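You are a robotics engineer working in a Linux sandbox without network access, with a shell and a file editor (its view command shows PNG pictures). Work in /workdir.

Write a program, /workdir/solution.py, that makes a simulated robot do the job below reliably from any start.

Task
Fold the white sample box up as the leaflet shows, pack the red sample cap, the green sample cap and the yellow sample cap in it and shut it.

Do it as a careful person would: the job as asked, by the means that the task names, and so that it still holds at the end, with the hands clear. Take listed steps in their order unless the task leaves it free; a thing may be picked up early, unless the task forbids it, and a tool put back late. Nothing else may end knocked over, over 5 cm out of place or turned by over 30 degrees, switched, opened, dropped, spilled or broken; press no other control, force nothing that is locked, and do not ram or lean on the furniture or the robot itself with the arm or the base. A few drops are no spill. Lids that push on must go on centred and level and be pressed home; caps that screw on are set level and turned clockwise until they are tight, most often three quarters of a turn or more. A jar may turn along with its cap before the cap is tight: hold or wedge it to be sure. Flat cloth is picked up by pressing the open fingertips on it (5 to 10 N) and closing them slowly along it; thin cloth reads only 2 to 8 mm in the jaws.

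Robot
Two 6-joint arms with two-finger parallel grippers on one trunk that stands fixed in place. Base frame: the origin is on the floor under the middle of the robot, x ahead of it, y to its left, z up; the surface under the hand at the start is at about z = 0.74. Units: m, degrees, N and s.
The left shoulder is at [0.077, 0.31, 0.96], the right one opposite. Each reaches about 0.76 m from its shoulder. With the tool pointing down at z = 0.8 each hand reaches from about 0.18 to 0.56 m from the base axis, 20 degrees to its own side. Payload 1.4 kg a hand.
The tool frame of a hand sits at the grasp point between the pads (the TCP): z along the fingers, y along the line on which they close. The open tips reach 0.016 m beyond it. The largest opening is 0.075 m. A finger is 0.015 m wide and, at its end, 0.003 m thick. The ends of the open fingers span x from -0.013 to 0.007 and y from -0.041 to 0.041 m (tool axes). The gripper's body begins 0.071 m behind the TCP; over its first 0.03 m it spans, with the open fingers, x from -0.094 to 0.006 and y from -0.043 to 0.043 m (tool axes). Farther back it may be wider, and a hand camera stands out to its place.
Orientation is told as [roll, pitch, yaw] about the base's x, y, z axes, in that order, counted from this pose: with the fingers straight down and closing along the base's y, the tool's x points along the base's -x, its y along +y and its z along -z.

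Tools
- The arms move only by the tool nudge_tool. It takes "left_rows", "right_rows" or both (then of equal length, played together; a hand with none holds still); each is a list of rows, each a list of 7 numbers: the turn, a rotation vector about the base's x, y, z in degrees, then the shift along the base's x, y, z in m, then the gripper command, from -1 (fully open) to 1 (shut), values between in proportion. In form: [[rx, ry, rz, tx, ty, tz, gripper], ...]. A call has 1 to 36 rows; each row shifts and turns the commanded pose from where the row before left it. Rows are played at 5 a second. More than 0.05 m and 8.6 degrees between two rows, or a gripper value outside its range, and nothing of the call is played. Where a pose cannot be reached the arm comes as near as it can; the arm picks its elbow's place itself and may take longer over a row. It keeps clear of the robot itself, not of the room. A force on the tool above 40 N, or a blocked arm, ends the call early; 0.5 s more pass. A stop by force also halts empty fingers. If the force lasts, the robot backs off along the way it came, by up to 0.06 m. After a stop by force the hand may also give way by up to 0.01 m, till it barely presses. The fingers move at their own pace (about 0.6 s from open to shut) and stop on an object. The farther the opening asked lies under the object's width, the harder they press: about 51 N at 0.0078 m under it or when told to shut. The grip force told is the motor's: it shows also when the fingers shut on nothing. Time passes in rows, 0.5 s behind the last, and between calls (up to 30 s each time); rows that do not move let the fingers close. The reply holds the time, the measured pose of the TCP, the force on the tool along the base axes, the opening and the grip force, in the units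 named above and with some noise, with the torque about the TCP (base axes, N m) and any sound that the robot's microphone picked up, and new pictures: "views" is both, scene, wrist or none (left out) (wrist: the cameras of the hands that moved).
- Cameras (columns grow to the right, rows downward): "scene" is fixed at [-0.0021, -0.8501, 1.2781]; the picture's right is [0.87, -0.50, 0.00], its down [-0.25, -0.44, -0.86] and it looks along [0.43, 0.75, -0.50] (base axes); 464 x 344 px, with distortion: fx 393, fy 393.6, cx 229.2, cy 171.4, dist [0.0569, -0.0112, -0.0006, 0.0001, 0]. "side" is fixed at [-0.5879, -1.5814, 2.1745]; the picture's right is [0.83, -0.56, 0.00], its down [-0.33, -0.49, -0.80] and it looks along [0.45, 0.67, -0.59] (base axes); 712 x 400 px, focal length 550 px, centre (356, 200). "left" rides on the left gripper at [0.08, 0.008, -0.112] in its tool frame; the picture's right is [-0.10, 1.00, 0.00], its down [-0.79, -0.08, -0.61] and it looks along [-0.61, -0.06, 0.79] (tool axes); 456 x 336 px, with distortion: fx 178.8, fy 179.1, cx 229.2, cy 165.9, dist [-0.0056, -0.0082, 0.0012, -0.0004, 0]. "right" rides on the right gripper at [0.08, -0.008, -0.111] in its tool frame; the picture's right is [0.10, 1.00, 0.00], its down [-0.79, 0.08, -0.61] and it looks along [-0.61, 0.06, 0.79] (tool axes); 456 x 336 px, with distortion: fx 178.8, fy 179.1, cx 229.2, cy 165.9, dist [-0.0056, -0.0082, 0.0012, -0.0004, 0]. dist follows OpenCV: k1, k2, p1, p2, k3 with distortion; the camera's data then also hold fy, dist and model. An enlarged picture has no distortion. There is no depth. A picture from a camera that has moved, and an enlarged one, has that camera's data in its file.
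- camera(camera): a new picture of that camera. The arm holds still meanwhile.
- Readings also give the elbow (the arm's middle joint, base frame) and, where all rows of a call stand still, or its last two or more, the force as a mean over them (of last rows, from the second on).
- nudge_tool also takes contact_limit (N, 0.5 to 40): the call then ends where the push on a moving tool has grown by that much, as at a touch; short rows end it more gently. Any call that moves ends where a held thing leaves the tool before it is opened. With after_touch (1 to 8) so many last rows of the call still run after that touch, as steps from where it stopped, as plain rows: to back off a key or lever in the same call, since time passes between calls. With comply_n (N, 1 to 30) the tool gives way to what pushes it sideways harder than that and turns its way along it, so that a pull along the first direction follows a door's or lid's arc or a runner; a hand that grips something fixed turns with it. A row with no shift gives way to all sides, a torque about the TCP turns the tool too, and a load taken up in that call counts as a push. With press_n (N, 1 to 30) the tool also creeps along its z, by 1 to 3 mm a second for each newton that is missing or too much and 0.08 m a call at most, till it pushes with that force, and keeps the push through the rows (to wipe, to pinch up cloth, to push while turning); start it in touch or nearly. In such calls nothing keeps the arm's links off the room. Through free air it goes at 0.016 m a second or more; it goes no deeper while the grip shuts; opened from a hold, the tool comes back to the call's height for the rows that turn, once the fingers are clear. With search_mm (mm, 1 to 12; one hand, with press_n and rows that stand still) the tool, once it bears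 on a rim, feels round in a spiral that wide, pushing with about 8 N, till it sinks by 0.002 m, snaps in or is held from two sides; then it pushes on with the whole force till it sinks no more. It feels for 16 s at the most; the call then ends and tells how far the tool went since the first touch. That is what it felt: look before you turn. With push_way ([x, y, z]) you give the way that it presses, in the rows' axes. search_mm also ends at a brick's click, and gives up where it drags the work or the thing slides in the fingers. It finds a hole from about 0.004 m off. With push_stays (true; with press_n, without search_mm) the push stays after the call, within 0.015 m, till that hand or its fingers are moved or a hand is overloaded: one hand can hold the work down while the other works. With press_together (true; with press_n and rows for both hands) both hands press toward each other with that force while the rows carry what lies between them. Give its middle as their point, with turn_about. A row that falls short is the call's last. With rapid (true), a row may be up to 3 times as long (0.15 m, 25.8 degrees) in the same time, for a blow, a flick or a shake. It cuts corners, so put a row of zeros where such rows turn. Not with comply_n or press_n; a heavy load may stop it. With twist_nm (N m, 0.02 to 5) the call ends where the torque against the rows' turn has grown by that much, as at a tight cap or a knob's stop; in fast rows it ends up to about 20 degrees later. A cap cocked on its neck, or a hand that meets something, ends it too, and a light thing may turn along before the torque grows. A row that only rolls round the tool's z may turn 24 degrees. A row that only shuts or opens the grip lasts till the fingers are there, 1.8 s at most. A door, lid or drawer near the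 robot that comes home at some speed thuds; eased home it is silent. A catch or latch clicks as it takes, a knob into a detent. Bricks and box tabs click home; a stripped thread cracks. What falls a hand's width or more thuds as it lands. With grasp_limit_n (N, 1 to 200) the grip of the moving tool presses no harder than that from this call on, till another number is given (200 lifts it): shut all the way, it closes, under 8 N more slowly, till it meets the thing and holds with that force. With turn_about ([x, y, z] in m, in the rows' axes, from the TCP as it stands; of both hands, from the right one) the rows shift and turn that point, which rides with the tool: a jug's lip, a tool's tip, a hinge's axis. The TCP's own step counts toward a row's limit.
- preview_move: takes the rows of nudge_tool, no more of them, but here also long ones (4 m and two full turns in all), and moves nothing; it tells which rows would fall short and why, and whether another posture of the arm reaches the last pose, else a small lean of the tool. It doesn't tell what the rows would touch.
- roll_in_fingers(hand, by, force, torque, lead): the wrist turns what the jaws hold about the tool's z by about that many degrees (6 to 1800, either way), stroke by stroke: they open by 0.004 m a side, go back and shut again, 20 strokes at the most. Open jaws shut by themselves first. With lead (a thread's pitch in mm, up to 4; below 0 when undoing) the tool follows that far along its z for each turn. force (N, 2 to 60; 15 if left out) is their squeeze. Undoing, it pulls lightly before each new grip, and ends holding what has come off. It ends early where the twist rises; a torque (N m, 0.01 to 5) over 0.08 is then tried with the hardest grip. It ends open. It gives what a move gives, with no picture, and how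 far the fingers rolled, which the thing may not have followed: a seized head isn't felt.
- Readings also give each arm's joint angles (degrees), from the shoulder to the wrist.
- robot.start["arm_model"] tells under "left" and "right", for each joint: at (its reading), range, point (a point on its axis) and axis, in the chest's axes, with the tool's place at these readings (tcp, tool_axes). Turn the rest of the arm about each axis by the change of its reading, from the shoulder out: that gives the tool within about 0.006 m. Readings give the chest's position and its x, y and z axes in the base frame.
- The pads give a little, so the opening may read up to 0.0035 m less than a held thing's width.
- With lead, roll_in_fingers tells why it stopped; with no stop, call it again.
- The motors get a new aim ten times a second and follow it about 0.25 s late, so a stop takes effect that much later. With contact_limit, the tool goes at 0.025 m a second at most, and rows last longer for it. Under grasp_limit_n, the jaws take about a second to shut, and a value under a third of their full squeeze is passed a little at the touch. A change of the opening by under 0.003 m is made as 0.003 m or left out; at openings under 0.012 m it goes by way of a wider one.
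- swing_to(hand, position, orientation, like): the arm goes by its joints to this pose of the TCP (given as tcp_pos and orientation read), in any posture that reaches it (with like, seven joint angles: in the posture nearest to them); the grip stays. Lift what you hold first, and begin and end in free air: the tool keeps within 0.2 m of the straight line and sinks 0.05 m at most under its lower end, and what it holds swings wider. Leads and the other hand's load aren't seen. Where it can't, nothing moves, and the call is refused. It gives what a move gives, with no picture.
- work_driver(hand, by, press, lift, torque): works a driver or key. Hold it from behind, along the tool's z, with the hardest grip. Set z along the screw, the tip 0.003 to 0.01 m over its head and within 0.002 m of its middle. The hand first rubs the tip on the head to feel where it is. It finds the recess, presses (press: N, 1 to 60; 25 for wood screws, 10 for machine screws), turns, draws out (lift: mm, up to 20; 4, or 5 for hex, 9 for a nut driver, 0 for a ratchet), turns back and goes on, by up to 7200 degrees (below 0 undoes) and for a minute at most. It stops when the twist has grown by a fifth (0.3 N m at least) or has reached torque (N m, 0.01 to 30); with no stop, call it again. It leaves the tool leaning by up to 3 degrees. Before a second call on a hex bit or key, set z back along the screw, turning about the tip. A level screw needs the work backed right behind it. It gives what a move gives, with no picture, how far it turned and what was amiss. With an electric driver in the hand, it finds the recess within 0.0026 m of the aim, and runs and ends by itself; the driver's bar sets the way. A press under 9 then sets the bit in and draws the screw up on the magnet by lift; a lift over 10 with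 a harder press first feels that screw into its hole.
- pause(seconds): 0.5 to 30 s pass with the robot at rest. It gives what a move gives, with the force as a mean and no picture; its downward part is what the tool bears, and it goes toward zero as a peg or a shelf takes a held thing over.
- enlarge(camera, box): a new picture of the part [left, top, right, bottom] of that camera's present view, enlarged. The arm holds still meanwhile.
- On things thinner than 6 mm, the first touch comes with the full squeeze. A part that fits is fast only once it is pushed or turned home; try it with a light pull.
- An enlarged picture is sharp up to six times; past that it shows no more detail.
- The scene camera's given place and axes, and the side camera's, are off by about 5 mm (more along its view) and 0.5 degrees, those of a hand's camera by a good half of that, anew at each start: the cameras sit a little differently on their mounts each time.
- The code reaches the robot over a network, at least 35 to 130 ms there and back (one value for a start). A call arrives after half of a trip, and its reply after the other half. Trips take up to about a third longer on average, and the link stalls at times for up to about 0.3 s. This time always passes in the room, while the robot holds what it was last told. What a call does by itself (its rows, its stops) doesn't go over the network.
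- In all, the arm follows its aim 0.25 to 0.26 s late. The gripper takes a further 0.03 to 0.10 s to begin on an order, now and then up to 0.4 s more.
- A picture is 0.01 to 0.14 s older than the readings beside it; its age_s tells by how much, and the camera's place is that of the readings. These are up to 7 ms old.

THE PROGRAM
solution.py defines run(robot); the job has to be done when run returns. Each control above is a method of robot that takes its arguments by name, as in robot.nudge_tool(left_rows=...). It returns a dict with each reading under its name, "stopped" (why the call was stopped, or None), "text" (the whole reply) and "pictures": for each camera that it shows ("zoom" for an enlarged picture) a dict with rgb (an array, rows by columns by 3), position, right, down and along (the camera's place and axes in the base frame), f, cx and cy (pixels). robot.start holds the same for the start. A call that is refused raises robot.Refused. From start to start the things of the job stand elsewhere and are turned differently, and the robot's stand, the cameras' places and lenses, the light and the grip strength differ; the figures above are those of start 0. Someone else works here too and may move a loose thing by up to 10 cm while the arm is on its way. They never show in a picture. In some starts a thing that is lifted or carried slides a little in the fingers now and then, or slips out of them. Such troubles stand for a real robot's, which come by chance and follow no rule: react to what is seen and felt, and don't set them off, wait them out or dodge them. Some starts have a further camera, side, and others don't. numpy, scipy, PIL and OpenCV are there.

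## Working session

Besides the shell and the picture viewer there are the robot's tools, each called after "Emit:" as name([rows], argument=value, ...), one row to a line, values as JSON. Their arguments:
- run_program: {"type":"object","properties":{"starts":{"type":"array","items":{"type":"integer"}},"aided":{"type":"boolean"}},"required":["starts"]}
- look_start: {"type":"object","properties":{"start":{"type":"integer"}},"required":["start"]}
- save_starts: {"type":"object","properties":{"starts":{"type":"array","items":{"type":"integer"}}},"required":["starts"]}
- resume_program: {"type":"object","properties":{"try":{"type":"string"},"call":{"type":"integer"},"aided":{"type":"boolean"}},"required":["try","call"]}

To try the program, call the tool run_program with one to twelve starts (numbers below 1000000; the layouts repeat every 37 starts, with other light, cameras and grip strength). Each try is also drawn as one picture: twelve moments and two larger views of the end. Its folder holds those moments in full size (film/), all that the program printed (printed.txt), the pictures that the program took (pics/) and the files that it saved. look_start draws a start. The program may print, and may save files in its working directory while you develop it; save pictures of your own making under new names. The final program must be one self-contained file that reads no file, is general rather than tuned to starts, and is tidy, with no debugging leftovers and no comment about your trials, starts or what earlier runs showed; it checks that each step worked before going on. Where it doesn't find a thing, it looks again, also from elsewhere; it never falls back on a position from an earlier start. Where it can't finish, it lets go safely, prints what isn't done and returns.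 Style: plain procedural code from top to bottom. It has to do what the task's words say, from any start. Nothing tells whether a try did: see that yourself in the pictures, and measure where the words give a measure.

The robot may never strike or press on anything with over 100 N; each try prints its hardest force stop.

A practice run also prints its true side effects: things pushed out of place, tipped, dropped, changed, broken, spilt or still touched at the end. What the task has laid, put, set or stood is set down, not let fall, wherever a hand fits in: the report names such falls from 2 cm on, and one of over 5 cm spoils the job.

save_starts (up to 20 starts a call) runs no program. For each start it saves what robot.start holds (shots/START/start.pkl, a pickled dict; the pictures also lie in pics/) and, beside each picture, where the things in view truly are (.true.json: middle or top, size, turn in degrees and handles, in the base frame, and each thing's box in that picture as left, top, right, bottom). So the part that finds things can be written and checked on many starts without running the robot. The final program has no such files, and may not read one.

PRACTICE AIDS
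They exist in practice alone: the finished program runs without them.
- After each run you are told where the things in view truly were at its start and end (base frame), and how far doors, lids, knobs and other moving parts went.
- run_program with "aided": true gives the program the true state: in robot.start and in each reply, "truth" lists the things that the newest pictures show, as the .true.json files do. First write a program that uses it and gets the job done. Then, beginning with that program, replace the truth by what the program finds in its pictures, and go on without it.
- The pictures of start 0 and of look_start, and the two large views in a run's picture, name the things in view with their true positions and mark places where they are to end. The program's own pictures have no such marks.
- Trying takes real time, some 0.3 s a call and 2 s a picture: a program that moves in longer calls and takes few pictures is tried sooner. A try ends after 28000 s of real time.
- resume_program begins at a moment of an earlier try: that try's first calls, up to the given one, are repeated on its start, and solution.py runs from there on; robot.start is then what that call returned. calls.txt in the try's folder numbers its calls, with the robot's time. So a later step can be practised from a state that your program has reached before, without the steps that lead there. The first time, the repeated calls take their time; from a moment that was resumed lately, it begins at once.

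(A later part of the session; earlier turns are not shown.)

Emit:
run_program(starts=[112,113,115,117,118,120,122,126,130,131,134,136], aided=true)

```text
start 112: the program ran to its end; ended at 1085 s after 701 calls; force stops 0; side effects: none; picture: runs/139_start112/film.png
truly, at the start (base frame, m): white sample box middle [0.505, -0.209, 0.741], turned 160.0 degrees; red sample cap middle [0.322, -0.041, 0.753], turned 19.0 degrees; white sample box inside top [0.505, -0.21, 0.743], turned 160.0 degrees; green sample cap middle [0.33, 0.138, 0.753], turned -114.0 degrees; yellow sample cap middle [0.649, 0.199, 0.753], turned 85.0 degrees; white sample box right side middle [0.4, -0.17, 0.741], turned to 0.0 degrees (shut 90.0, open 0.0); white sample box right back ear middle [0.36, -0.28, 0.741], turned to 0.0 degrees (shut 90.0, open 0.0); white sample box right front ear middle [0.44, -0.06, 0.741], turned to -0.0 degrees (shut 90.0, open 0.0); white sample box back wall middle [0.465, -0.319, 0.741], turned to -0.0 degrees (shut 90.0, open 0.0); white sample box front wall middle [0.545, -0.098, 0.741], turned to -0.0 degrees (shut 90.0, open 0.0); white sample box right lid wing middle [0.33, -0.392, 0.741], turned to 0.0 degrees (shut 90.0, open 0.0); white sample box wall top middle [0.555, -0.071, 0.741], turned to -0.0 degrees (shut 90.0, open 0.0); purple paste jar middle [0.335, 0.295, 0.759], turned -90.0 degrees; white sample box inner wall middle [0.565, -0.044, 0.741], turned to 0.0 degrees (shut 90.0, open 0.0); white sample box lid middle [0.427, -0.424, 0.741], turned to 0.0 degrees (shut 90.0, open 0.0); white sample box left side middle [0.611, -0.247, 0.741], turned to 0.0 degrees (shut 90.0, open 0.0)
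truly, at the end (base frame, m): white sample box middle [0.385, 0.039, 0.741], turned 179.0 degrees; red sample cap middle [0.383, -0.004, 0.756], turned -18.0 degrees; white sample box inside top [0.385, 0.037, 0.743], turned 179.0 degrees; green sample cap middle [0.351, 0.058, 0.756], turned -150.0 degrees; yellow sample cap middle [0.421, 0.058, 0.756], turned -175.0 degrees; white sample box wall top middle [0.387, 0.127, 0.793], turned to 83.5 degrees (shut 90.0, open 0.0); white sample box right front ear middle [0.33, 0.128, 0.767], turned to 89.6 degrees (shut 90.0, open 0.0); white sample box right lid wing middle [0.304, 0.037, 0.772], turned to 93.3 degrees (shut 90.0, open 0.0); white sample box lid middle [0.385, 0.032, 0.792], turned to 92.8 degrees (shut 90.0, open 0.0); white sample box right side middle [0.298, 0.041, 0.767], turned to 90.1 degrees (shut 90.0, open 0.0); white sample box lid flap middle [0.387, 0.119, 0.77], turned to 86.9 degrees (shut 90.0, open 0.0); white sample box inner wall middle [0.387, 0.123, 0.768], turned to 95.7 degrees (shut 90.0, open 0.0); white sample box front wall middle [0.387, 0.131, 0.767], turned to 89.5 degrees (shut 90.0, open 0.0); white sample box left front ear middle [0.444, 0.126, 0.767], turned to 89.6 degrees (shut 90.0, open 0.0); white sample box right back ear middle [0.325, -0.048, 0.767], turned to 90.6 degrees (shut 90.0, open 0.0); white sample box left lid wing middle [0.465, 0.033, 0.772], turned to 94.4 degrees (shut 90.0, open 0.0)
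truly, parts that move: white sample box right side turns from 90 (shut) to 0 (open) degrees: 0 at the start, 0 to 161.1 on the way, 90.1 at the end; white sample box right back ear turns from 90 (shut) to 0 (open) degrees: 0 at the start, -78.6 to 172 on the way, 90.6 at the end; white sample box right front ear turns from 90 (shut) to 0 (open) degrees: -0 at the start, -78.7 to 172 on the way, 89.6 at the end; white sample box back wall turns from 90 (shut) to 0 (open) degrees: -0 at the start, -2.1 to 90.6 on the way, 87.6 at the end; white sample box front wall turns from 90 (shut) to 0 (open) degrees: -0 at the start, -0.5 to 90.7 on the way, 89.5 at the end; white sample box right lid wing turns from 90 (shut) to 0 (open) degrees: 0 at the start, 0 to 169 on the way, 93.3 at the end; white sample box wall top turns from 90 (shut) to 0 (open) degrees: -0 at the start, -0.1 to 97.3 on the way, 83.5 at the end; white sample box inner wall turns from 90 (shut) to 0 (open) degrees: 0 at the start, 0 to 108.6 on the way, 95.7 at the end
1@15 x2
#149 Trouble before a side is up: stopped in row 7 (right hand): the arm was blocked (hand on something outside); the commanded pose is
4@137 x2
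17@470 x2
The box is folded, packed and shut.
calls 701 clock 1084.5

start 113: the program ran to its end; ended at 1223 s after 800 calls; force stops 0; side effects: none; picture: runs/139_start113/film.png
truly, at the start (base frame, m): white sample box middle [0.409, -0.18, 0.741], turned 172.0 degrees; red sample cap middle [0.278, 0.177, 0.753], turned 145.0 degrees; white sample box inside top [0.409, -0.182, 0.743], turned 172.0 degrees; green sample cap middle [0.496, 0.147, 0.753], turned 28.0 degrees; yellow sample cap middle [0.381, 0.129, 0.753], turned 1.0 degrees; white sample box right side middle [0.298, -0.164, 0.741], turned to 0.0 degrees (shut 90.0, open 0.0); white sample box right front ear middle [0.315, -0.048, 0.741], turned to -0.0 degrees (shut 90.0, open 0.0); white sample box front wall middle [0.426, -0.064, 0.741], turned to -0.0 degrees (shut 90.0, open 0.0); white sample box wall top middle [0.43, -0.035, 0.741], turned to -0.0 degrees (shut 90.0, open 0.0); white sample box inner wall middle [0.434, -0.007, 0.741], turned to 0.0 degrees (shut 90.0, open 0.0); white sample box right back ear middle [0.282, -0.28, 0.741], turned to 0.0 degrees (shut 90.0, open 0.0); white sample box back wall middle [0.393, -0.296, 0.741], turned to -0.0 degrees (shut 90.0, open 0.0); white sample box left side middle [0.52, -0.196, 0.741], turned to 0.0 degrees (shut 90.0, open 0.0); purple paste jar middle [0.235, 0.345, 0.759], turned -90.0 degrees; white sample box left front ear middle [0.537, -0.08, 0.741], turned to -0.0 degrees (shut 90.0, open 0.0); white sample box left back ear middle [0.504, -0.311, 0.741], turned to 0.0 degrees (shut 90.0, open 0.0)
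truly, at the end (base frame, m): white sample box middle [0.401, 0.036, 0.741], turned 175.0 degrees; red sample cap middle [0.398, -0.007, 0.756], turned 161.0 degrees; white sample box inside top [0.401, 0.035, 0.743], turned 175.0 degrees; green sample cap middle [0.436, 0.054, 0.756], turned 55.0 degrees; white sample box wall top middle [0.409, 0.124, 0.793], turned to 81.8 degrees (shut 90.0, open 0.0); white sample box right front ear middle [0.352, 0.129, 0.767], turned to 89.6 degrees (shut 90.0, open 0.0); white sample box right lid wing middle [0.323, 0.039, 0.772], turned to 101.6 degrees (shut 90.0, open 0.0); white sample box lid flap middle [0.408, 0.116, 0.769], turned to 87.0 degrees (shut 90.0, open 0.0); white sample box inner wall middle [0.408, 0.121, 0.768], turned to 97.3 degrees (shut 90.0, open 0.0); white sample box right side middle [0.315, 0.043, 0.767], turned to 90.4 degrees (shut 90.0, open 0.0); white sample box front wall middle [0.409, 0.128, 0.767], turned to 89.5 degrees (shut 90.0, open 0.0); white sample box lid middle [0.401, 0.029, 0.791], turned to 92.8 degrees (shut 90.0, open 0.0); white sample box left front ear middle [0.465, 0.12, 0.767], turned to 89.6 degrees (shut 90.0, open 0.0); white sample box right back ear middle [0.337, -0.045, 0.767], turned to 93.7 degrees (shut 90.0, open 0.0); white sample box left lid wing middle [0.481, 0.026, 0.771], turned to 94.6 degrees (shut 90.0, open 0.0); white sample box left side middle [0.487, 0.029, 0.767], turned to 90.5 degrees (shut 90.0, open 0.0)
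truly, parts that move: white sample box right side turns from 90 (shut) to 0 (open) degrees: 0 at the start, 0 to 160.9 on the way, 90.4 at the end; white sample box right front ear turns from 90 (shut) to 0 (open) degrees: -0 at the start, -78.2 to 172 on the way, 89.6 at the end; white sample box front wall turns from 90 (shut) to 0 (open) degrees: -0 at the start, -1.4 to 90.7 on the way, 89.5 at the end; white sample box wall top turns from 90 (shut) to 0 (open) degrees: -0 at the start, -0 to 98 on the way, 81.8 at the end; white sample box inner wall turns from 90 (shut) to 0 (open) degrees: 0 at the start, -0.1 to 109.8 on the way, 97.3 at the end; white sample box right back ear turns from 90 (shut) to 0 (open) degrees: 0 at the start, -78.2 to 172 on the way, 93.7 at the end; white sample box back wall turns from 90 (shut) to 0 (open) degrees: -0 at the start, -8.4 to 90.8 on the way, 87.9 at the end; white sample box left side turns from 90 (shut) to 0 (open) degrees: 0 at the start, 0 to 161.3 on the way, 90.5 at the end
1@15 x2
4@114 x2
#194 Trouble before a back ear is in: the right hand is held up
5@176 x2
18@534 x2
19@617 x2
The box is folded, packed and shut.
calls 800 clock 1222.5

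start 115: the program ran to its end; ended at 991 s after 636 calls; force stops 0; side effects: none; picture: runs/139_start115/film.png
truly, at the start (base frame, m): white sample box middle [0.506, -0.145, 0.741], turned 178.0 degrees; red sample cap middle [0.403, 0.203, 0.753], turned 28.0 degrees; white sample box inside top [0.506, -0.147, 0.743], turned 178.0 degrees; green sample cap middle [0.742, 0.218, 0.753], turned -159.0 degrees; yellow sample cap middle [0.594, 0.281, 0.753], turned 117.0 degrees; white sample box right side middle [0.394, -0.142, 0.741], turned to 0.0 degrees (shut 90.0, open 0.0); white sample box right front ear middle [0.398, -0.025, 0.741], turned to -0.0 degrees (shut 90.0, open 0.0); white sample box right back ear middle [0.391, -0.259, 0.741], turned to 0.0 degrees (shut 90.0, open 0.0); purple paste jar middle [0.385, 0.395, 0.759], turned -90.0 degrees; white sample box front wall middle [0.51, -0.028, 0.741], turned to -0.0 degrees (shut 90.0, open 0.0); white sample box back wall middle [0.503, -0.263, 0.741], turned to -0.0 degrees (shut 90.0, open 0.0); white sample box wall top middle [0.51, 0.001, 0.741], turned to -0.0 degrees (shut 90.0, open 0.0); white sample box right lid wing middle [0.398, -0.375, 0.741], turned to 0.0 degrees (shut 90.0, open 0.0); white sample box inner wall middle [0.511, 0.029, 0.741], turned to 0.0 degrees (shut 90.0, open 0.0); white sample box lid middle [0.5, -0.375, 0.741], turned to 0.0 degrees (shut 90.0, open 0.0); white sample box left side middle [0.619, -0.148, 0.741], turned to 0.0 degrees (shut 90.0, open 0.0)
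truly, at the end (base frame, m): white sample box middle [0.44, 0.03, 0.741], turned 178.0 degrees; white sample box inside top [0.44, 0.028, 0.743], turned 178.0 degrees; green sample cap middle [0.405, 0.05, 0.756], turned 164.0 degrees; yellow sample cap middle [0.477, 0.051, 0.756], turned 131.0 degrees; white sample box wall top middle [0.443, 0.119, 0.793], turned to 82.8 degrees (shut 90.0, open 0.0); white sample box right front ear middle [0.386, 0.12, 0.767], turned to 89.6 degrees (shut 90.0, open 0.0); white sample box right lid wing middle [0.36, 0.029, 0.771], turned to 96.1 degrees (shut 90.0, open 0.0); white sample box right side middle [0.354, 0.033, 0.767], turned to 90.0 degrees (shut 90.0, open 0.0); white sample box lid flap middle [0.443, 0.11, 0.768], turned to 86.5 degrees (shut 90.0, open 0.0); white sample box inner wall middle [0.443, 0.115, 0.768], turned to 96.4 degrees (shut 90.0, open 0.0); white sample box lid middle [0.44, 0.023, 0.791], turned to 93.3 degrees (shut 90.0, open 0.0); white sample box front wall middle [0.443, 0.122, 0.767], turned to 89.5 degrees (shut 90.0, open 0.0); white sample box left front ear middle [0.5, 0.117, 0.767], turned to 89.6 degrees (shut 90.0, open 0.0); white sample box right back ear middle [0.379, -0.056, 0.767], turned to 91.1 degrees (shut 90.0, open 0.0); white sample box left lid wing middle [0.518, 0.024, 0.771], turned to 100.4 degrees (shut 90.0, open 0.0); white sample box left side middle [0.526, 0.027, 0.767], turned to 90.0 degrees (shut 90.0, open 0.0)
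truly, parts that move: white sample box right side turns from 90 (shut) to 0 (open) degrees: 0 at the start, 0 to 161.1 on the way, 90 at the end; white sample box right front ear turns from 90 (shut) to 0 (open) degrees: -0 at the start, -78.9 to 172 on the way, 89.6 at the end; white sample box right back ear turns from 90 (shut) to 0 (open) degrees: 0 at the start, -78.8 to 172 on the way, 91.1 at the end; white sample box front wall turns from 90 (shut) to 0 (open) degrees: -0 at the start, -0.3 to 90.6 on the way, 89.5 at the end; white sample box back wall turns from 90 (shut) to 0 (open) degrees: -0 at the start, -2.1 to 90.6 on the way, 87.7 at the end; white sample box wall top turns from 90 (shut) to 0 (open) degrees: -0 at the start, -0 to 94.9 on the way, 82.8 at the end; white sample box right lid wing turns from 90 (shut) to 0 (open) degrees: 0 at the start, 0 to 172 on the way, 96.1 at the end; white sample box inner wall turns from 90 (shut) to 0 (open) degrees: 0 at the start, -0.2 to 106.7 on the way, 96.4 at the end
16@370 x2
#487 Trouble before a wing is up: stopped in row 7 (right hand): the arm was blocked (hand on something outside); the commanded pose is
19@475 x2
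The box is folded, packed and shut.
calls 636 clock 991.5

start 117: the program ran to its end; ended at 1016 s after 672 calls; force stops 0; side effects: none; picture: runs/139_start117/film.png
truly, at the start (base frame, m): white sample box middle [0.514, 0.064, 0.741], turned 163.0 degrees; red sample cap middle [0.373, 0.306, 0.753], turned 170.0 degrees; white sample box inside top [0.513, 0.062, 0.743], turned 163.0 degrees; green sample cap middle [0.319, 0.205, 0.753], turned -71.0 degrees; yellow sample cap middle [0.623, 0.301, 0.753], turned 27.0 degrees; white sample box right back ear middle [0.373, -0.015, 0.741], turned to 0.0 degrees (shut 90.0, open 0.0); white sample box right lid wing middle [0.349, -0.129, 0.741], turned to 0.0 degrees (shut 90.0, open 0.0); purple paste jar middle [0.335, 0.395, 0.759], turned -90.0 degrees; white sample box right side middle [0.406, 0.096, 0.741], turned to 0.0 degrees (shut 90.0, open 0.0); white sample box back wall middle [0.48, -0.048, 0.741], turned to -0.0 degrees (shut 90.0, open 0.0); white sample box lid middle [0.448, -0.156, 0.741], turned to 0.0 degrees (shut 90.0, open 0.0); white sample box right front ear middle [0.441, 0.209, 0.741], turned to -0.0 degrees (shut 90.0, open 0.0); white sample box lid flap middle [0.417, -0.258, 0.741], turned to 0.0 degrees (shut 90.0, open 0.0); white sample box left lid wing middle [0.544, -0.188, 0.741], turned to 0.0 degrees (shut 90.0, open 0.0); white paste jar middle [0.335, 0.565, 0.759], turned -90.0 degrees; white sample box left back ear middle [0.587, -0.08, 0.741], turned to 0.0 degrees (shut 90.0, open 0.0)
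truly, at the end (base frame, m): white sample box middle [0.4, 0.043, 0.741], turned 175.0 degrees; red sample cap middle [0.395, -0.001, 0.756], turned 25.0 degrees; white sample box inside top [0.4, 0.041, 0.743], turned 175.0 degrees; yellow sample cap middle [0.435, 0.06, 0.756], turned 53.0 degrees; white sample box wall top middle [0.408, 0.131, 0.793], turned to 81.3 degrees (shut 90.0, open 0.0); white sample box right front ear middle [0.351, 0.136, 0.767], turned to 89.6 degrees (shut 90.0, open 0.0); white sample box right lid wing middle [0.319, 0.047, 0.773], turned to 93.9 degrees (shut 90.0, open 0.0); white sample box right side middle [0.314, 0.051, 0.767], turned to 90.2 degrees (shut 90.0, open 0.0); white sample box lid middle [0.399, 0.036, 0.793], turned to 91.9 degrees (shut 90.0, open 0.0); white sample box lid flap middle [0.407, 0.123, 0.773], turned to 87.8 degrees (shut 90.0, open 0.0); white sample box inner wall middle [0.408, 0.127, 0.768], turned to 97.8 degrees (shut 90.0, open 0.0); white sample box front wall middle [0.408, 0.134, 0.767], turned to 89.5 degrees (shut 90.0, open 0.0); white sample box left front ear middle [0.465, 0.125, 0.767], turned to 89.6 degrees (shut 90.0, open 0.0); white sample box right back ear middle [0.334, -0.039, 0.767], turned to 90.8 degrees (shut 90.0, open 0.0); white sample box left lid wing middle [0.479, 0.032, 0.773], turned to 94.6 degrees (shut 90.0, open 0.0); white sample box back wall middle [0.391, -0.05, 0.767], turned to 87.6 degrees (shut 90.0, open 0.0)
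truly, parts that move: white sample box right back ear turns from 90 (shut) to 0 (open) degrees: 0 at the start, -78.3 to 172 on the way, 90.8 at the end; white sample box right lid wing turns from 90 (shut) to 0 (open) degrees: 0 at the start, 0 to 169.8 on the way, 93.9 at the end; white sample box right side turns from 90 (shut) to 0 (open) degrees: 0 at the start, 0 to 161 on the way, 90.2 at the end; white sample box back wall turns from 90 (shut) to 0 (open) degrees: -0 at the start, -2.1 to 90.6 on the way, 87.6 at the end; white sample box lid turns from 90 (shut) to 0 (open) degrees: 0 at the start, -1.2 to 91.9 on the way, 91.9 at the end; white sample box right front ear turns from 90 (shut) to 0 (open) degrees: -0 at the start, -78.4 to 172 on the way, 89.6 at the end; white sample box lid flap turns from 90 (shut) to 0 (open) degrees: 0 at the start, 0 to 112.5 on the way, 87.8 at the end; white sample box left lid wing turns from 90 (shut) to 0 (open) degrees: 0 at the start, 0 to 158.7 on the way, 94.6 at the end
19@458 x3
The box is folded, packed and shut.
calls 672 clock 1016.5

start 118: the program ran to its end; ended at 1078 s after 675 calls; force stops 0; side effects: none; picture: runs/139_start118/film.png
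truly, at the start (base frame, m): white sample box middle [0.467, -0.203, 0.741], turned 168.0 degrees; red sample cap middle [0.47, 0.183, 0.753], turned -80.0 degrees; white sample box inside top [0.467, -0.204, 0.743], turned 168.0 degrees; green sample cap middle [0.382, 0.127, 0.753], turned 101.0 degrees; yellow sample cap middle [0.646, 0.131, 0.753], turned 166.0 degrees; white paste jar middle [0.335, 0.465, 0.759], turned -90.0 degrees; white sample box right side middle [0.358, -0.179, 0.741], turned to 0.0 degrees (shut 90.0, open 0.0); white sample box right front ear middle [0.382, -0.064, 0.741], turned to -0.0 degrees (shut 90.0, open 0.0); white sample box right back ear middle [0.334, -0.294, 0.741], turned to 0.0 degrees (shut 90.0, open 0.0); white sample box front wall middle [0.492, -0.088, 0.741], turned to -0.0 degrees (shut 90.0, open 0.0); purple paste jar middle [0.335, 0.295, 0.759], turned -90.0 degrees; white sample box wall top middle [0.498, -0.06, 0.741], turned to -0.0 degrees (shut 90.0, open 0.0); white sample box inner wall middle [0.504, -0.032, 0.741], turned to 0.0 degrees (shut 90.0, open 0.0); teal box middle [0.52, 0.38, 0.767], turned -90.0 degrees; white sample box back wall middle [0.443, -0.317, 0.741], turned to -0.0 degrees (shut 90.0, open 0.0); white sample box left side middle [0.577, -0.226, 0.741], turned to 0.0 degrees (shut 90.0, open 0.0)
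truly, at the end (base frame, m): white sample box middle [0.392, 0.04, 0.741], turned 177.0 degrees; red sample cap middle [0.389, -0.003, 0.756], turned -155.0 degrees; white sample box inside top [0.392, 0.038, 0.743], turned 177.0 degrees; green sample cap middle [0.357, 0.062, 0.756], turned 82.0 degrees; yellow sample cap middle [0.427, 0.057, 0.756], turned 29.0 degrees; white sample box wall top middle [0.396, 0.129, 0.793], turned to 81.6 degrees (shut 90.0, open 0.0); white sample box right front ear middle [0.339, 0.131, 0.767], turned to 89.6 degrees (shut 90.0, open 0.0); white sample box right lid wing middle [0.311, 0.041, 0.773], turned to 94.8 degrees (shut 90.0, open 0.0); white sample box right side middle [0.305, 0.045, 0.767], turned to 90.4 degrees (shut 90.0, open 0.0); white sample box lid middle [0.391, 0.033, 0.793], turned to 92.2 degrees (shut 90.0, open 0.0); white sample box lid flap middle [0.396, 0.12, 0.772], turned to 87.5 degrees (shut 90.0, open 0.0); white sample box inner wall middle [0.396, 0.125, 0.768], turned to 97.5 degrees (shut 90.0, open 0.0); white sample box front wall middle [0.397, 0.132, 0.767], turned to 89.5 degrees (shut 90.0, open 0.0); white sample box left front ear middle [0.453, 0.125, 0.767], turned to 89.6 degrees (shut 90.0, open 0.0); white sample box right back ear middle [0.329, -0.044, 0.767], turned to 90.9 degrees (shut 90.0, open 0.0); white sample box left lid wing middle [0.471, 0.032, 0.773], turned to 95.5 degrees (shut 90.0, open 0.0)
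truly, parts that move: white sample box right side turns from 90 (shut) to 0 (open) degrees: 0 at the start, 0 to 161.1 on the way, 90.4 at the end; white sample box right front ear turns from 90 (shut) to 0 (open) degrees: -0 at the start, -78.6 to 172 on the way, 89.6 at the end; white sample box right back ear turns from 90 (shut) to 0 (open) degrees: 0 at the start, -78.6 to 172 on the way, 90.9 at the end; white sample box front wall turns from 90 (shut) to 0 (open) degrees: -0 at the start, -0.9 to 90.7 on the way, 89.5 at the end; white sample box wall top turns from 90 (shut) to 0 (open) degrees: -0 at the start, -0 to 97.6 on the way, 81.6 at the end; white sample box inner wall turns from 90 (shut) to 0 (open) degrees: 0 at the start, -0.1 to 109.5 on the way, 97.5 at the end; white sample box back wall turns from 90 (shut) to 0 (open) degrees: -0 at the start, -2.1 to 90.6 on the way, 87.6 at the end; white sample box left side turns from 90 (shut) to 0 (open) degrees: 0 at the start, 0 to 160.9 on the way, 90.2 at the end
17@441 x2
The box is folded, packed and shut.
calls 675 clock 1078.0

start 120: the program ran to its end; ended at 1164 s after 708 calls; force stops 1, the hardest at 40 N; side effects: none; picture: runs/139_start120/film.png
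truly, at the start (base frame, m): white sample box middle [0.493, -0.125, 0.741], turned -146.0 degrees; red sample cap middle [0.397, 0.161, 0.753], turned -136.0 degrees; white sample box inside top [0.494, -0.126, 0.743], turned -146.0 degrees; green sample cap middle [0.533, 0.175, 0.753], turned 26.0 degrees; yellow sample cap middle [0.643, 0.245, 0.753], turned -93.0 degrees; white sample box right front ear middle [0.335, -0.089, 0.741], turned to -0.0 degrees (shut 90.0, open 0.0); white paste jar middle [0.385, 0.515, 0.759], turned -90.0 degrees; white sample box right side middle [0.4, -0.187, 0.741], turned to 0.0 degrees (shut 90.0, open 0.0); white sample box front wall middle [0.428, -0.027, 0.741], turned to -0.0 degrees (shut 90.0, open 0.0); purple paste jar middle [0.385, 0.345, 0.759], turned -90.0 degrees; white sample box wall top middle [0.412, -0.003, 0.741], turned to -0.0 degrees (shut 90.0, open 0.0); white sample box inner wall middle [0.397, 0.021, 0.741], turned to 0.0 degrees (shut 90.0, open 0.0); white sample box right back ear middle [0.465, -0.284, 0.741], turned to 0.0 degrees (shut 90.0, open 0.0); white sample box left front ear middle [0.521, 0.035, 0.741], turned to -0.0 degrees (shut 90.0, open 0.0); white sample box back wall middle [0.558, -0.222, 0.741], turned to -0.0 degrees (shut 90.0, open 0.0); white sample box left side middle [0.587, -0.062, 0.741], turned to 0.0 degrees (shut 90.0, open 0.0)
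truly, at the end (base frame, m): white sample box middle [0.422, 0.039, 0.741], turned 177.0 degrees; red sample cap middle [0.418, -0.004, 0.756], turned 148.0 degrees; white sample box inside top [0.422, 0.037, 0.743], turned 177.0 degrees; green sample cap middle [0.385, 0.064, 0.756], turned 15.0 degrees; yellow sample cap middle [0.453, 0.056, 0.756], turned -67.0 degrees; white sample box wall top middle [0.426, 0.127, 0.793], turned to 81.9 degrees (shut 90.0, open 0.0); white sample box right front ear middle [0.369, 0.13, 0.767], turned to 89.6 degrees (shut 90.0, open 0.0); white sample box lid flap middle [0.426, 0.119, 0.769], turned to 86.6 degrees (shut 90.0, open 0.0); white sample box right lid wing middle [0.342, 0.039, 0.771], turned to 95.7 degrees (shut 90.0, open 0.0); white sample box inner wall middle [0.426, 0.124, 0.768], turned to 97.3 degrees (shut 90.0, open 0.0); white sample box lid middle [0.421, 0.032, 0.791], turned to 93.2 degrees (shut 90.0, open 0.0); white sample box front wall middle [0.427, 0.131, 0.767], turned to 89.5 degrees (shut 90.0, open 0.0); white sample box right side middle [0.336, 0.044, 0.767], turned to 90.5 degrees (shut 90.0, open 0.0); white sample box left front ear middle [0.483, 0.124, 0.767], turned to 89.6 degrees (shut 90.0, open 0.0); white sample box right back ear middle [0.359, -0.046, 0.767], turned to 91.0 degrees (shut 90.0, open 0.0); white sample box left lid wing middle [0.503, 0.031, 0.771], turned to 92.0 degrees (shut 90.0, open 0.0)
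truly, parts that move: white sample box right front ear turns from 90 (shut) to 0 (open) degrees: -0 at the start, -78.9 to 172 on the way, 89.6 at the end; white sample box right side turns from 90 (shut) to 0 (open) degrees: 0 at the start, 0 to 161.1 on the way, 90.5 at the end; white sample box front wall turns from 90 (shut) to 0 (open) degrees: -0 at the start, -0.8 to 90.7 on the way, 89.5 at the end; white sample box wall top turns from 90 (shut) to 0 (open) degrees: -0 at the start, -0 to 97.7 on the way, 81.9 at the end; white sample box inner wall turns from 90 (shut) to 0 (open) degrees: 0 at the start, -0.1 to 110.1 on the way, 97.3 at the end; white sample box right back ear turns from 90 (shut) to 0 (open) degrees: 0 at the start, -78.9 to 172 on the way, 91 at the end; white sample box left front ear turns from 90 (shut) to 0 (open) degrees: -0 at the start, -78.9 to 172 on the way, 89.6 at the end; white sample box back wall turns from 90 (shut) to 0 (open) degrees: -0 at the start, -2 to 90.6 on the way, 87.7 at the end
#133 Trouble before a side is up: stopped in row 7 (right hand): the force on the tool passed its limit at 40 N (the readings are from 
4@93 x2
19@531 x2
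The box is folded, packed and shut.
calls 708 clock 1163.5

start 122: the program ran to its end; ended at 1034 s after 627 calls; force stops 0; side effects: none; picture: runs/139_start122/film.png
truly, at the start (base frame, m): white sample box middle [0.484, -0.158, 0.741], turned -157.0 degrees; red sample cap middle [0.483, 0.157, 0.753], turned -175.0 degrees; white sample box inside top [0.485, -0.159, 0.743], turned -157.0 degrees; green sample cap middle [0.437, 0.251, 0.753], turned -176.0 degrees; yellow sample cap middle [0.593, 0.143, 0.753], turned 74.0 degrees; white sample box right front ear middle [0.335, -0.094, 0.741], turned to -0.0 degrees (shut 90.0, open 0.0); white sample box right side middle [0.381, -0.202, 0.741], turned to 0.0 degrees (shut 90.0, open 0.0); white sample box inner wall middle [0.415, 0.003, 0.741], turned to 0.0 degrees (shut 90.0, open 0.0); white sample box front wall middle [0.438, -0.05, 0.741], turned to -0.0 degrees (shut 90.0, open 0.0); white sample box wall top middle [0.426, -0.023, 0.741], turned to -0.0 degrees (shut 90.0, open 0.0); purple paste jar middle [0.385, 0.345, 0.759], turned -90.0 degrees; white sample box right back ear middle [0.428, -0.309, 0.741], turned to 0.0 degrees (shut 90.0, open 0.0); white sample box back wall middle [0.531, -0.265, 0.741], turned to -0.0 degrees (shut 90.0, open 0.0); white sample box left front ear middle [0.54, -0.005, 0.741], turned to -0.0 degrees (shut 90.0, open 0.0); white sample box left side middle [0.587, -0.113, 0.741], turned to 0.0 degrees (shut 90.0, open 0.0); white sample box right lid wing middle [0.483, -0.412, 0.741], turned to 0.0 degrees (shut 90.0, open 0.0)
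truly, at the end (base frame, m): white sample box middle [0.42, 0.033, 0.741], turned 180.0 degrees; red sample cap middle [0.419, -0.009, 0.756], turned 118.0 degrees; white sample box inside top [0.42, 0.031, 0.743], turned 180.0 degrees; green sample cap middle [0.385, 0.054, 0.756], turned 148.0 degrees; yellow sample cap middle [0.455, 0.054, 0.756], turned 113.0 degrees; white sample box wall top middle [0.421, 0.122, 0.793], turned to 81.9 degrees (shut 90.0, open 0.0); white sample box right front ear middle [0.364, 0.122, 0.766], turned to 89.6 degrees (shut 90.0, open 0.0); white sample box right lid wing middle [0.339, 0.03, 0.77], turned to 91.7 degrees (shut 90.0, open 0.0); white sample box right side middle [0.334, 0.034, 0.767], turned to 91.0 degrees (shut 90.0, open 0.0); white sample box lid middle [0.42, 0.026, 0.79], turned to 93.7 degrees (shut 90.0, open 0.0); white sample box inner wall middle [0.421, 0.118, 0.768], turned to 97.2 degrees (shut 90.0, open 0.0); white sample box lid flap middle [0.421, 0.113, 0.767], turned to 86.1 degrees (shut 90.0, open 0.0); white sample box front wall middle [0.421, 0.125, 0.767], turned to 89.5 degrees (shut 90.0, open 0.0); white sample box left front ear middle [0.478, 0.121, 0.767], turned to 89.6 degrees (shut 90.0, open 0.0); white sample box left lid wing middle [0.498, 0.028, 0.77], turned to 100.5 degrees (shut 90.0, open 0.0); white sample box back wall middle [0.419, -0.059, 0.767], turned to 87.8 degrees (shut 90.0, open 0.0)
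truly, parts that move: white sample box right front ear turns from 90 (shut) to 0 (open) degrees: -0 at the start, -78.9 to 172 on the way, 89.6 at the end; white sample box right side turns from 90 (shut) to 0 (open) degrees: 0 at the start, 0 to 161.2 on the way, 91 at the end; white sample box inner wall turns from 90 (shut) to 0 (open) degrees: 0 at the start, -0.1 to 109.2 on the way, 97.2 at the end; white sample box front wall turns from 90 (shut) to 0 (open) degrees: -0 at the start, -0.4 to 90.7 on the way, 89.5 at the end; white sample box wall top turns from 90 (shut) to 0 (open) degrees: -0 at the start, -0 to 96.9 on the way, 81.9 at the end; white sample box right back ear turns from 90 (shut) to 0 (open) degrees: 0 at the start, -78.9 to 172 on the way, 91.8 at the end; white sample box back wall turns from 90 (shut) to 0 (open) degrees: -0 at the start, -2.1 to 90.6 on the way, 87.8 at the end; white sample box left front ear turns from 90 (shut) to 0 (open) degrees: -0 at the start, -78.2 to 170.5 on the way, 89.6 at the end
#478 Trouble before a wing is up: stopped in row 7 (right hand): the arm was blocked (hand on something outside); the commanded pose is
19@466 x2
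The box is folded, packed and shut.
calls 627 clock 1034.0

start 126: the program ran to its end; ended at 1118 s after 724 calls; force stops 0; side effects: none; picture: runs/139_start126/film.png
truly, at the start (base frame, m): white sample box middle [0.492, -0.201, 0.741], turned 164.0 degrees; red sample cap middle [0.361, 0.02, 0.753], turned -95.0 degrees; white sample box inside top [0.492, -0.203, 0.743], turned 164.0 degrees; green sample cap middle [0.482, 0.072, 0.753], turned -170.0 degrees; yellow sample cap middle [0.343, 0.161, 0.753], turned -2.0 degrees; white paste jar middle [0.335, 0.415, 0.759], turned -90.0 degrees; white sample box right back ear middle [0.352, -0.282, 0.741], turned to 0.0 degrees (shut 90.0, open 0.0); white sample box right side middle [0.385, -0.17, 0.741], turned to 0.0 degrees (shut 90.0, open 0.0); white sample box back wall middle [0.459, -0.314, 0.741], turned to -0.0 degrees (shut 90.0, open 0.0); white sample box right lid wing middle [0.329, -0.396, 0.741], turned to 0.0 degrees (shut 90.0, open 0.0); white sample box lid middle [0.428, -0.421, 0.741], turned to 0.0 degrees (shut 90.0, open 0.0); purple paste jar middle [0.335, 0.245, 0.759], turned -90.0 degrees; white sample box right front ear middle [0.418, -0.057, 0.741], turned to -0.0 degrees (shut 90.0, open 0.0); teal box middle [0.52, 0.33, 0.767], turned -90.0 degrees; white sample box left back ear middle [0.567, -0.345, 0.741], turned to 0.0 degrees (shut 90.0, open 0.0); white sample box front wall middle [0.525, -0.089, 0.741], turned to -0.0 degrees (shut 90.0, open 0.0)
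truly, at the end (base frame, m): white sample box middle [0.379, -0.003, 0.741], turned -180.0 degrees; red sample cap middle [0.379, -0.045, 0.756], turned -130.0 degrees; white sample box inside top [0.379, -0.004, 0.743], turned -180.0 degrees; green sample cap middle [0.415, 0.018, 0.756], turned -112.0 degrees; yellow sample cap middle [0.343, 0.019, 0.756], turned -109.0 degrees; white sample box wall top middle [0.379, 0.086, 0.793], turned to 83.5 degrees (shut 90.0, open 0.0); white sample box right front ear middle [0.322, 0.086, 0.767], turned to 89.6 degrees (shut 90.0, open 0.0); white sample box right side middle [0.293, -0.003, 0.767], turned to 90.1 degrees (shut 90.0, open 0.0); white sample box right lid wing middle [0.299, -0.007, 0.769], turned to 94.1 degrees (shut 90.0, open 0.0); white sample box inner wall middle [0.379, 0.082, 0.768], turned to 95.7 degrees (shut 90.0, open 0.0); white sample box front wall middle [0.379, 0.089, 0.767], turned to 89.5 degrees (shut 90.0, open 0.0); white sample box lid flap middle [0.379, 0.078, 0.765], turned to 85.5 degrees (shut 90.0, open 0.0); white sample box lid middle [0.379, -0.01, 0.789], turned to 94.3 degrees (shut 90.0, open 0.0); white sample box left front ear middle [0.437, 0.086, 0.767], turned to 89.6 degrees (shut 90.0, open 0.0); white sample box right back ear middle [0.321, -0.091, 0.767], turned to 89.5 degrees (shut 90.0, open 0.0); purple paste jar middle [0.335, 0.245, 0.759], turned -90.0 degrees
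truly, parts that move: white sample box right back ear turns from 90 (shut) to 0 (open) degrees: 0 at the start, -78.7 to 172 on the way, 89.5 at the end; white sample box right side turns from 90 (shut) to 0 (open) degrees: 0 at the start, 0 to 161.1 on the way, 90.1 at the end; white sample box back wall turns from 90 (shut) to 0 (open) degrees: -0 at the start, -2.1 to 90.6 on the way, 87.7 at the end; white sample box right lid wing turns from 90 (shut) to 0 (open) degrees: 0 at the start, 0 to 170.5 on the way, 94.1 at the end; white sample box lid turns from 90 (shut) to 0 (open) degrees: 0 at the start, -0.9 to 94.3 on the way, 94.3 at the end; white sample box right front ear turns from 90 (shut) to 0 (open) degrees: -0 at the start, -78.8 to 172 on the way, 89.6 at the end; white sample box left back ear turns from 90 (shut) to 0 (open) degrees: 0 at the start, -77.9 to 158.2 on the way, 89.5 at the end; white sample box front wall turns from 90 (shut) to 0 (open) degrees: -0 at the start, -1.1 to 90.7 on the way, 89.5 at the end
1@15 x2
#481 Trouble before the yellow cap is packed: the yellow cap is not in the jaws
17@472 x2
The box is folded, packed and shut.
calls 724 clock 1118.3

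start 130: the program ran to its end; ended at 1021 s after 667 calls; force stops 0; side effects: none; picture: runs/139_start130/film.png
truly, at the start (base frame, m): white sample box middle [0.452, -0.128, 0.741], turned 153.0 degrees; red sample cap middle [0.64, 0.115, 0.753], turned 49.0 degrees; white sample box inside top [0.451, -0.13, 0.743], turned 153.0 degrees; green sample cap middle [0.501, 0.206, 0.753], turned -43.0 degrees; yellow sample cap middle [0.533, 0.103, 0.753], turned 86.0 degrees; white sample box right side middle [0.352, -0.078, 0.741], turned to 0.0 degrees (shut 90.0, open 0.0); white sample box right back ear middle [0.299, -0.182, 0.741], turned to 0.0 degrees (shut 90.0, open 0.0); white paste jar middle [0.335, 0.465, 0.759], turned -90.0 degrees; white sample box back wall middle [0.399, -0.233, 0.741], turned to -0.0 degrees (shut 90.0, open 0.0); white sample box right front ear middle [0.405, 0.027, 0.741], turned to -0.0 degrees (shut 90.0, open 0.0); purple paste jar middle [0.335, 0.295, 0.759], turned -90.0 degrees; white sample box right lid wing middle [0.256, -0.29, 0.741], turned to 0.0 degrees (shut 90.0, open 0.0); white sample box front wall middle [0.505, -0.024, 0.741], turned to -0.0 degrees (shut 90.0, open 0.0); white sample box lid middle [0.348, -0.333, 0.741], turned to 0.0 degrees (shut 90.0, open 0.0); white sample box wall top middle [0.518, 0.002, 0.741], turned to -0.0 degrees (shut 90.0, open 0.0); white sample box left side middle [0.552, -0.179, 0.741], turned to 0.0 degrees (shut 90.0, open 0.0)
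truly, at the end (base frame, m): white sample box middle [0.39, 0.028, 0.741], turned 177.0 degrees; red sample cap middle [0.387, -0.017, 0.756], turned -34.0 degrees; white sample box inside top [0.389, 0.027, 0.743], turned 177.0 degrees; yellow sample cap middle [0.428, 0.046, 0.756], turned 76.0 degrees; white sample box wall top middle [0.395, 0.117, 0.793], turned to 85.1 degrees (shut 90.0, open 0.0); white sample box right front ear middle [0.338, 0.12, 0.766], turned to 89.6 degrees (shut 90.0, open 0.0); white sample box lid middle [0.389, 0.021, 0.792], turned to 92.7 degrees (shut 90.0, open 0.0); white sample box right lid wing middle [0.309, 0.029, 0.772], turned to 95.7 degrees (shut 90.0, open 0.0); white sample box right side middle [0.304, 0.033, 0.767], turned to 91.4 degrees (shut 90.0, open 0.0); white sample box lid flap middle [0.394, 0.108, 0.77], turned to 87.0 degrees (shut 90.0, open 0.0); white sample box inner wall middle [0.394, 0.113, 0.768], turned to 94.0 degrees (shut 90.0, open 0.0); white sample box front wall middle [0.395, 0.12, 0.767], turned to 89.5 degrees (shut 90.0, open 0.0); white sample box left front ear middle [0.452, 0.113, 0.767], turned to 89.6 degrees (shut 90.0, open 0.0); white sample box right back ear middle [0.327, -0.056, 0.766], turned to 91.4 degrees (shut 90.0, open 0.0); white sample box left lid wing middle [0.469, 0.02, 0.772], turned to 95.0 degrees (shut 90.0, open 0.0); white sample box left side middle [0.476, 0.023, 0.767], turned to 89.8 degrees (shut 90.0, open 0.0)
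truly, parts that move: white sample box right side turns from 90 (shut) to 0 (open) degrees: 0 at the start, 0 to 161.1 on the way, 91.4 at the end; white sample box right back ear turns from 90 (shut) to 0 (open) degrees: 0 at the start, -78.7 to 172 on the way, 91.4 at the end; white sample box back wall turns from 90 (shut) to 0 (open) degrees: -0 at the start, -2.1 to 90.5 on the way, 87.7 at the end; white sample box right front ear turns from 90 (shut) to 0 (open) degrees: -0 at the start, -78.7 to 172 on the way, 89.6 at the end; white sample box right lid wing turns from 90 (shut) to 0 (open) degrees: 0 at the start, 0 to 172 on the way, 95.7 at the end; white sample box front wall turns from 90 (shut) to 0 (open) degrees: -0 at the start, -0.1 to 90.7 on the way, 89.5 at the end; white sample box lid turns from 90 (shut) to 0 (open) degrees: 0 at the start, -1.2 to 92.7 on the way, 92.7 at the end; white sample box wall top turns from 90 (shut) to 0 (open) degrees: -0 at the start, -0.5 to 98.1 on the way, 85.1 at the end
15@390 x2
The box is folded, packed and shut.
calls 667 clock 1021.1

start 131: the program ran to its end; ended at 1023 s after 672 calls; force stops 0; side effects: none; picture: runs/139_start131/film.png
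truly, at the start (base frame, m): white sample box middle [0.46, -0.249, 0.741], turned -141.0 degrees; red sample cap middle [0.368, 0.049, 0.753], turned 155.0 degrees; white sample box inside top [0.461, -0.25, 0.743], turned -141.0 degrees; green sample cap middle [0.586, 0.139, 0.753], turned 54.0 degrees; yellow sample cap middle [0.554, 0.035, 0.753], turned 117.0 degrees; purple paste jar middle [0.335, 0.295, 0.759], turned -90.0 degrees; white sample box right front ear middle [0.299, -0.227, 0.741], turned to -0.0 degrees (shut 90.0, open 0.0); white sample box inner wall middle [0.351, -0.113, 0.741], turned to 0.0 degrees (shut 90.0, open 0.0); white sample box wall top middle [0.368, -0.135, 0.741], turned to -0.0 degrees (shut 90.0, open 0.0); white sample box front wall middle [0.386, -0.158, 0.741], turned to -0.0 degrees (shut 90.0, open 0.0); white sample box left front ear middle [0.474, -0.087, 0.741], turned to -0.0 degrees (shut 90.0, open 0.0); white sample box right side middle [0.372, -0.319, 0.741], turned to 0.0 degrees (shut 90.0, open 0.0); white sample box left side middle [0.547, -0.179, 0.741], turned to 0.0 degrees (shut 90.0, open 0.0); white sample box right back ear middle [0.445, -0.41, 0.741], turned to 0.0 degrees (shut 90.0, open 0.0); white sample box back wall middle [0.533, -0.341, 0.741], turned to -0.0 degrees (shut 90.0, open 0.0); teal box middle [0.52, 0.38, 0.767], turned -90.0 degrees
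truly, at the end (base frame, m): white sample box middle [0.403, 0.041, 0.741], turned 177.0 degrees; red sample cap middle [0.399, -0.004, 0.756], turned 104.0 degrees; green sample cap middle [0.366, 0.064, 0.756], turned 63.0 degrees; yellow sample cap middle [0.438, 0.059, 0.756], turned 164.0 degrees; white sample box wall top middle [0.408, 0.129, 0.793], turned to 82.0 degrees (shut 90.0, open 0.0); white sample box right front ear middle [0.351, 0.132, 0.767], turned to 89.6 degrees (shut 90.0, open 0.0); white sample box right lid wing middle [0.322, 0.042, 0.772], turned to 94.4 degrees (shut 90.0, open 0.0); white sample box right side middle [0.316, 0.046, 0.767], turned to 90.1 degrees (shut 90.0, open 0.0); white sample box lid middle [0.402, 0.034, 0.792], turned to 92.6 degrees (shut 90.0, open 0.0); white sample box lid flap middle [0.407, 0.121, 0.771], turned to 87.2 degrees (shut 90.0, open 0.0); white sample box inner wall middle [0.407, 0.125, 0.768], turned to 97.1 degrees (shut 90.0, open 0.0); white sample box front wall middle [0.408, 0.132, 0.767], turned to 89.5 degrees (shut 90.0, open 0.0); white sample box left front ear middle [0.465, 0.126, 0.767], turned to 89.6 degrees (shut 90.0, open 0.0); white sample box right back ear middle [0.34, -0.044, 0.767], turned to 90.8 degrees (shut 90.0, open 0.0); white sample box left lid wing middle [0.483, 0.033, 0.772], turned to 94.2 degrees (shut 90.0, open 0.0); white sample box back wall middle [0.398, -0.052, 0.767], turned to 87.6 degrees (shut 90.0, open 0.0)
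truly, parts that move: white sample box right front ear turns from 90 (shut) to 0 (open) degrees: -0 at the start, -78.9 to 172 on the way, 89.6 at the end; white sample box inner wall turns from 90 (shut) to 0 (open) degrees: 0 at the start, -0.3 to 107.6 on the way, 97.1 at the end; white sample box wall top turns from 90 (shut) to 0 (open) degrees: -0 at the start, -0 to 97.3 on the way, 82 at the end; white sample box front wall turns from 90 (shut) to 0 (open) degrees: -0 at the start, -0.1 to 90.7 on the way, 89.5 at the end; white sample box left front ear turns from 90 (shut) to 0 (open) degrees: -0 at the start, -78.5 to 171.7 on the way, 89.6 at the end; white sample box right side turns from 90 (shut) to 0 (open) degrees: 0 at the start, 0 to 161.3 on the way, 90.1 at the end; white sample box left side turns from 90 (shut) to 0 (open) degrees: 0 at the start, 0 to 161 on the way, 89.8 at the end; white sample box right back ear turns from 90 (shut) to 0 (open) degrees: 0 at the start, -78.9 to 172 on the way, 90.8 at the end
1@15 x2
The box is folded, packed and shut.
calls 672 clock 1023.2

start 134: the program ran to its end; ended at 1093 s after 719 calls; force stops 0; side effects: none; picture: runs/139_start134/film.png
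truly, at the start (base frame, m): white sample box middle [0.497, -0.176, 0.741], turned 153.0 degrees; red sample cap middle [0.403, 0.202, 0.753], turned -170.0 degrees; white sample box inside top [0.497, -0.177, 0.743], turned 153.0 degrees; green sample cap middle [0.451, 0.106, 0.753], turned 23.0 degrees; yellow sample cap middle [0.601, 0.068, 0.753], turned 79.0 degrees; white sample box right back ear middle [0.344, -0.228, 0.741], turned to 0.0 degrees (shut 90.0, open 0.0); purple paste jar middle [0.385, 0.295, 0.759], turned -90.0 degrees; white sample box right side middle [0.398, -0.124, 0.741], turned to 0.0 degrees (shut 90.0, open 0.0); white sample box right lid wing middle [0.3, -0.335, 0.741], turned to 0.0 degrees (shut 90.0, open 0.0); white sample box back wall middle [0.443, -0.28, 0.741], turned to -0.0 degrees (shut 90.0, open 0.0); white sample box right front ear middle [0.452, -0.02, 0.741], turned to -0.0 degrees (shut 90.0, open 0.0); white sample box lid middle [0.392, -0.379, 0.741], turned to 0.0 degrees (shut 90.0, open 0.0); white sample box front wall middle [0.551, -0.072, 0.741], turned to -0.0 degrees (shut 90.0, open 0.0); white sample box left back ear middle [0.543, -0.331, 0.741], turned to 0.0 degrees (shut 90.0, open 0.0); white sample box wall top middle [0.565, -0.046, 0.741], turned to -0.0 degrees (shut 90.0, open 0.0); white paste jar middle [0.385, 0.465, 0.759], turned -90.0 degrees
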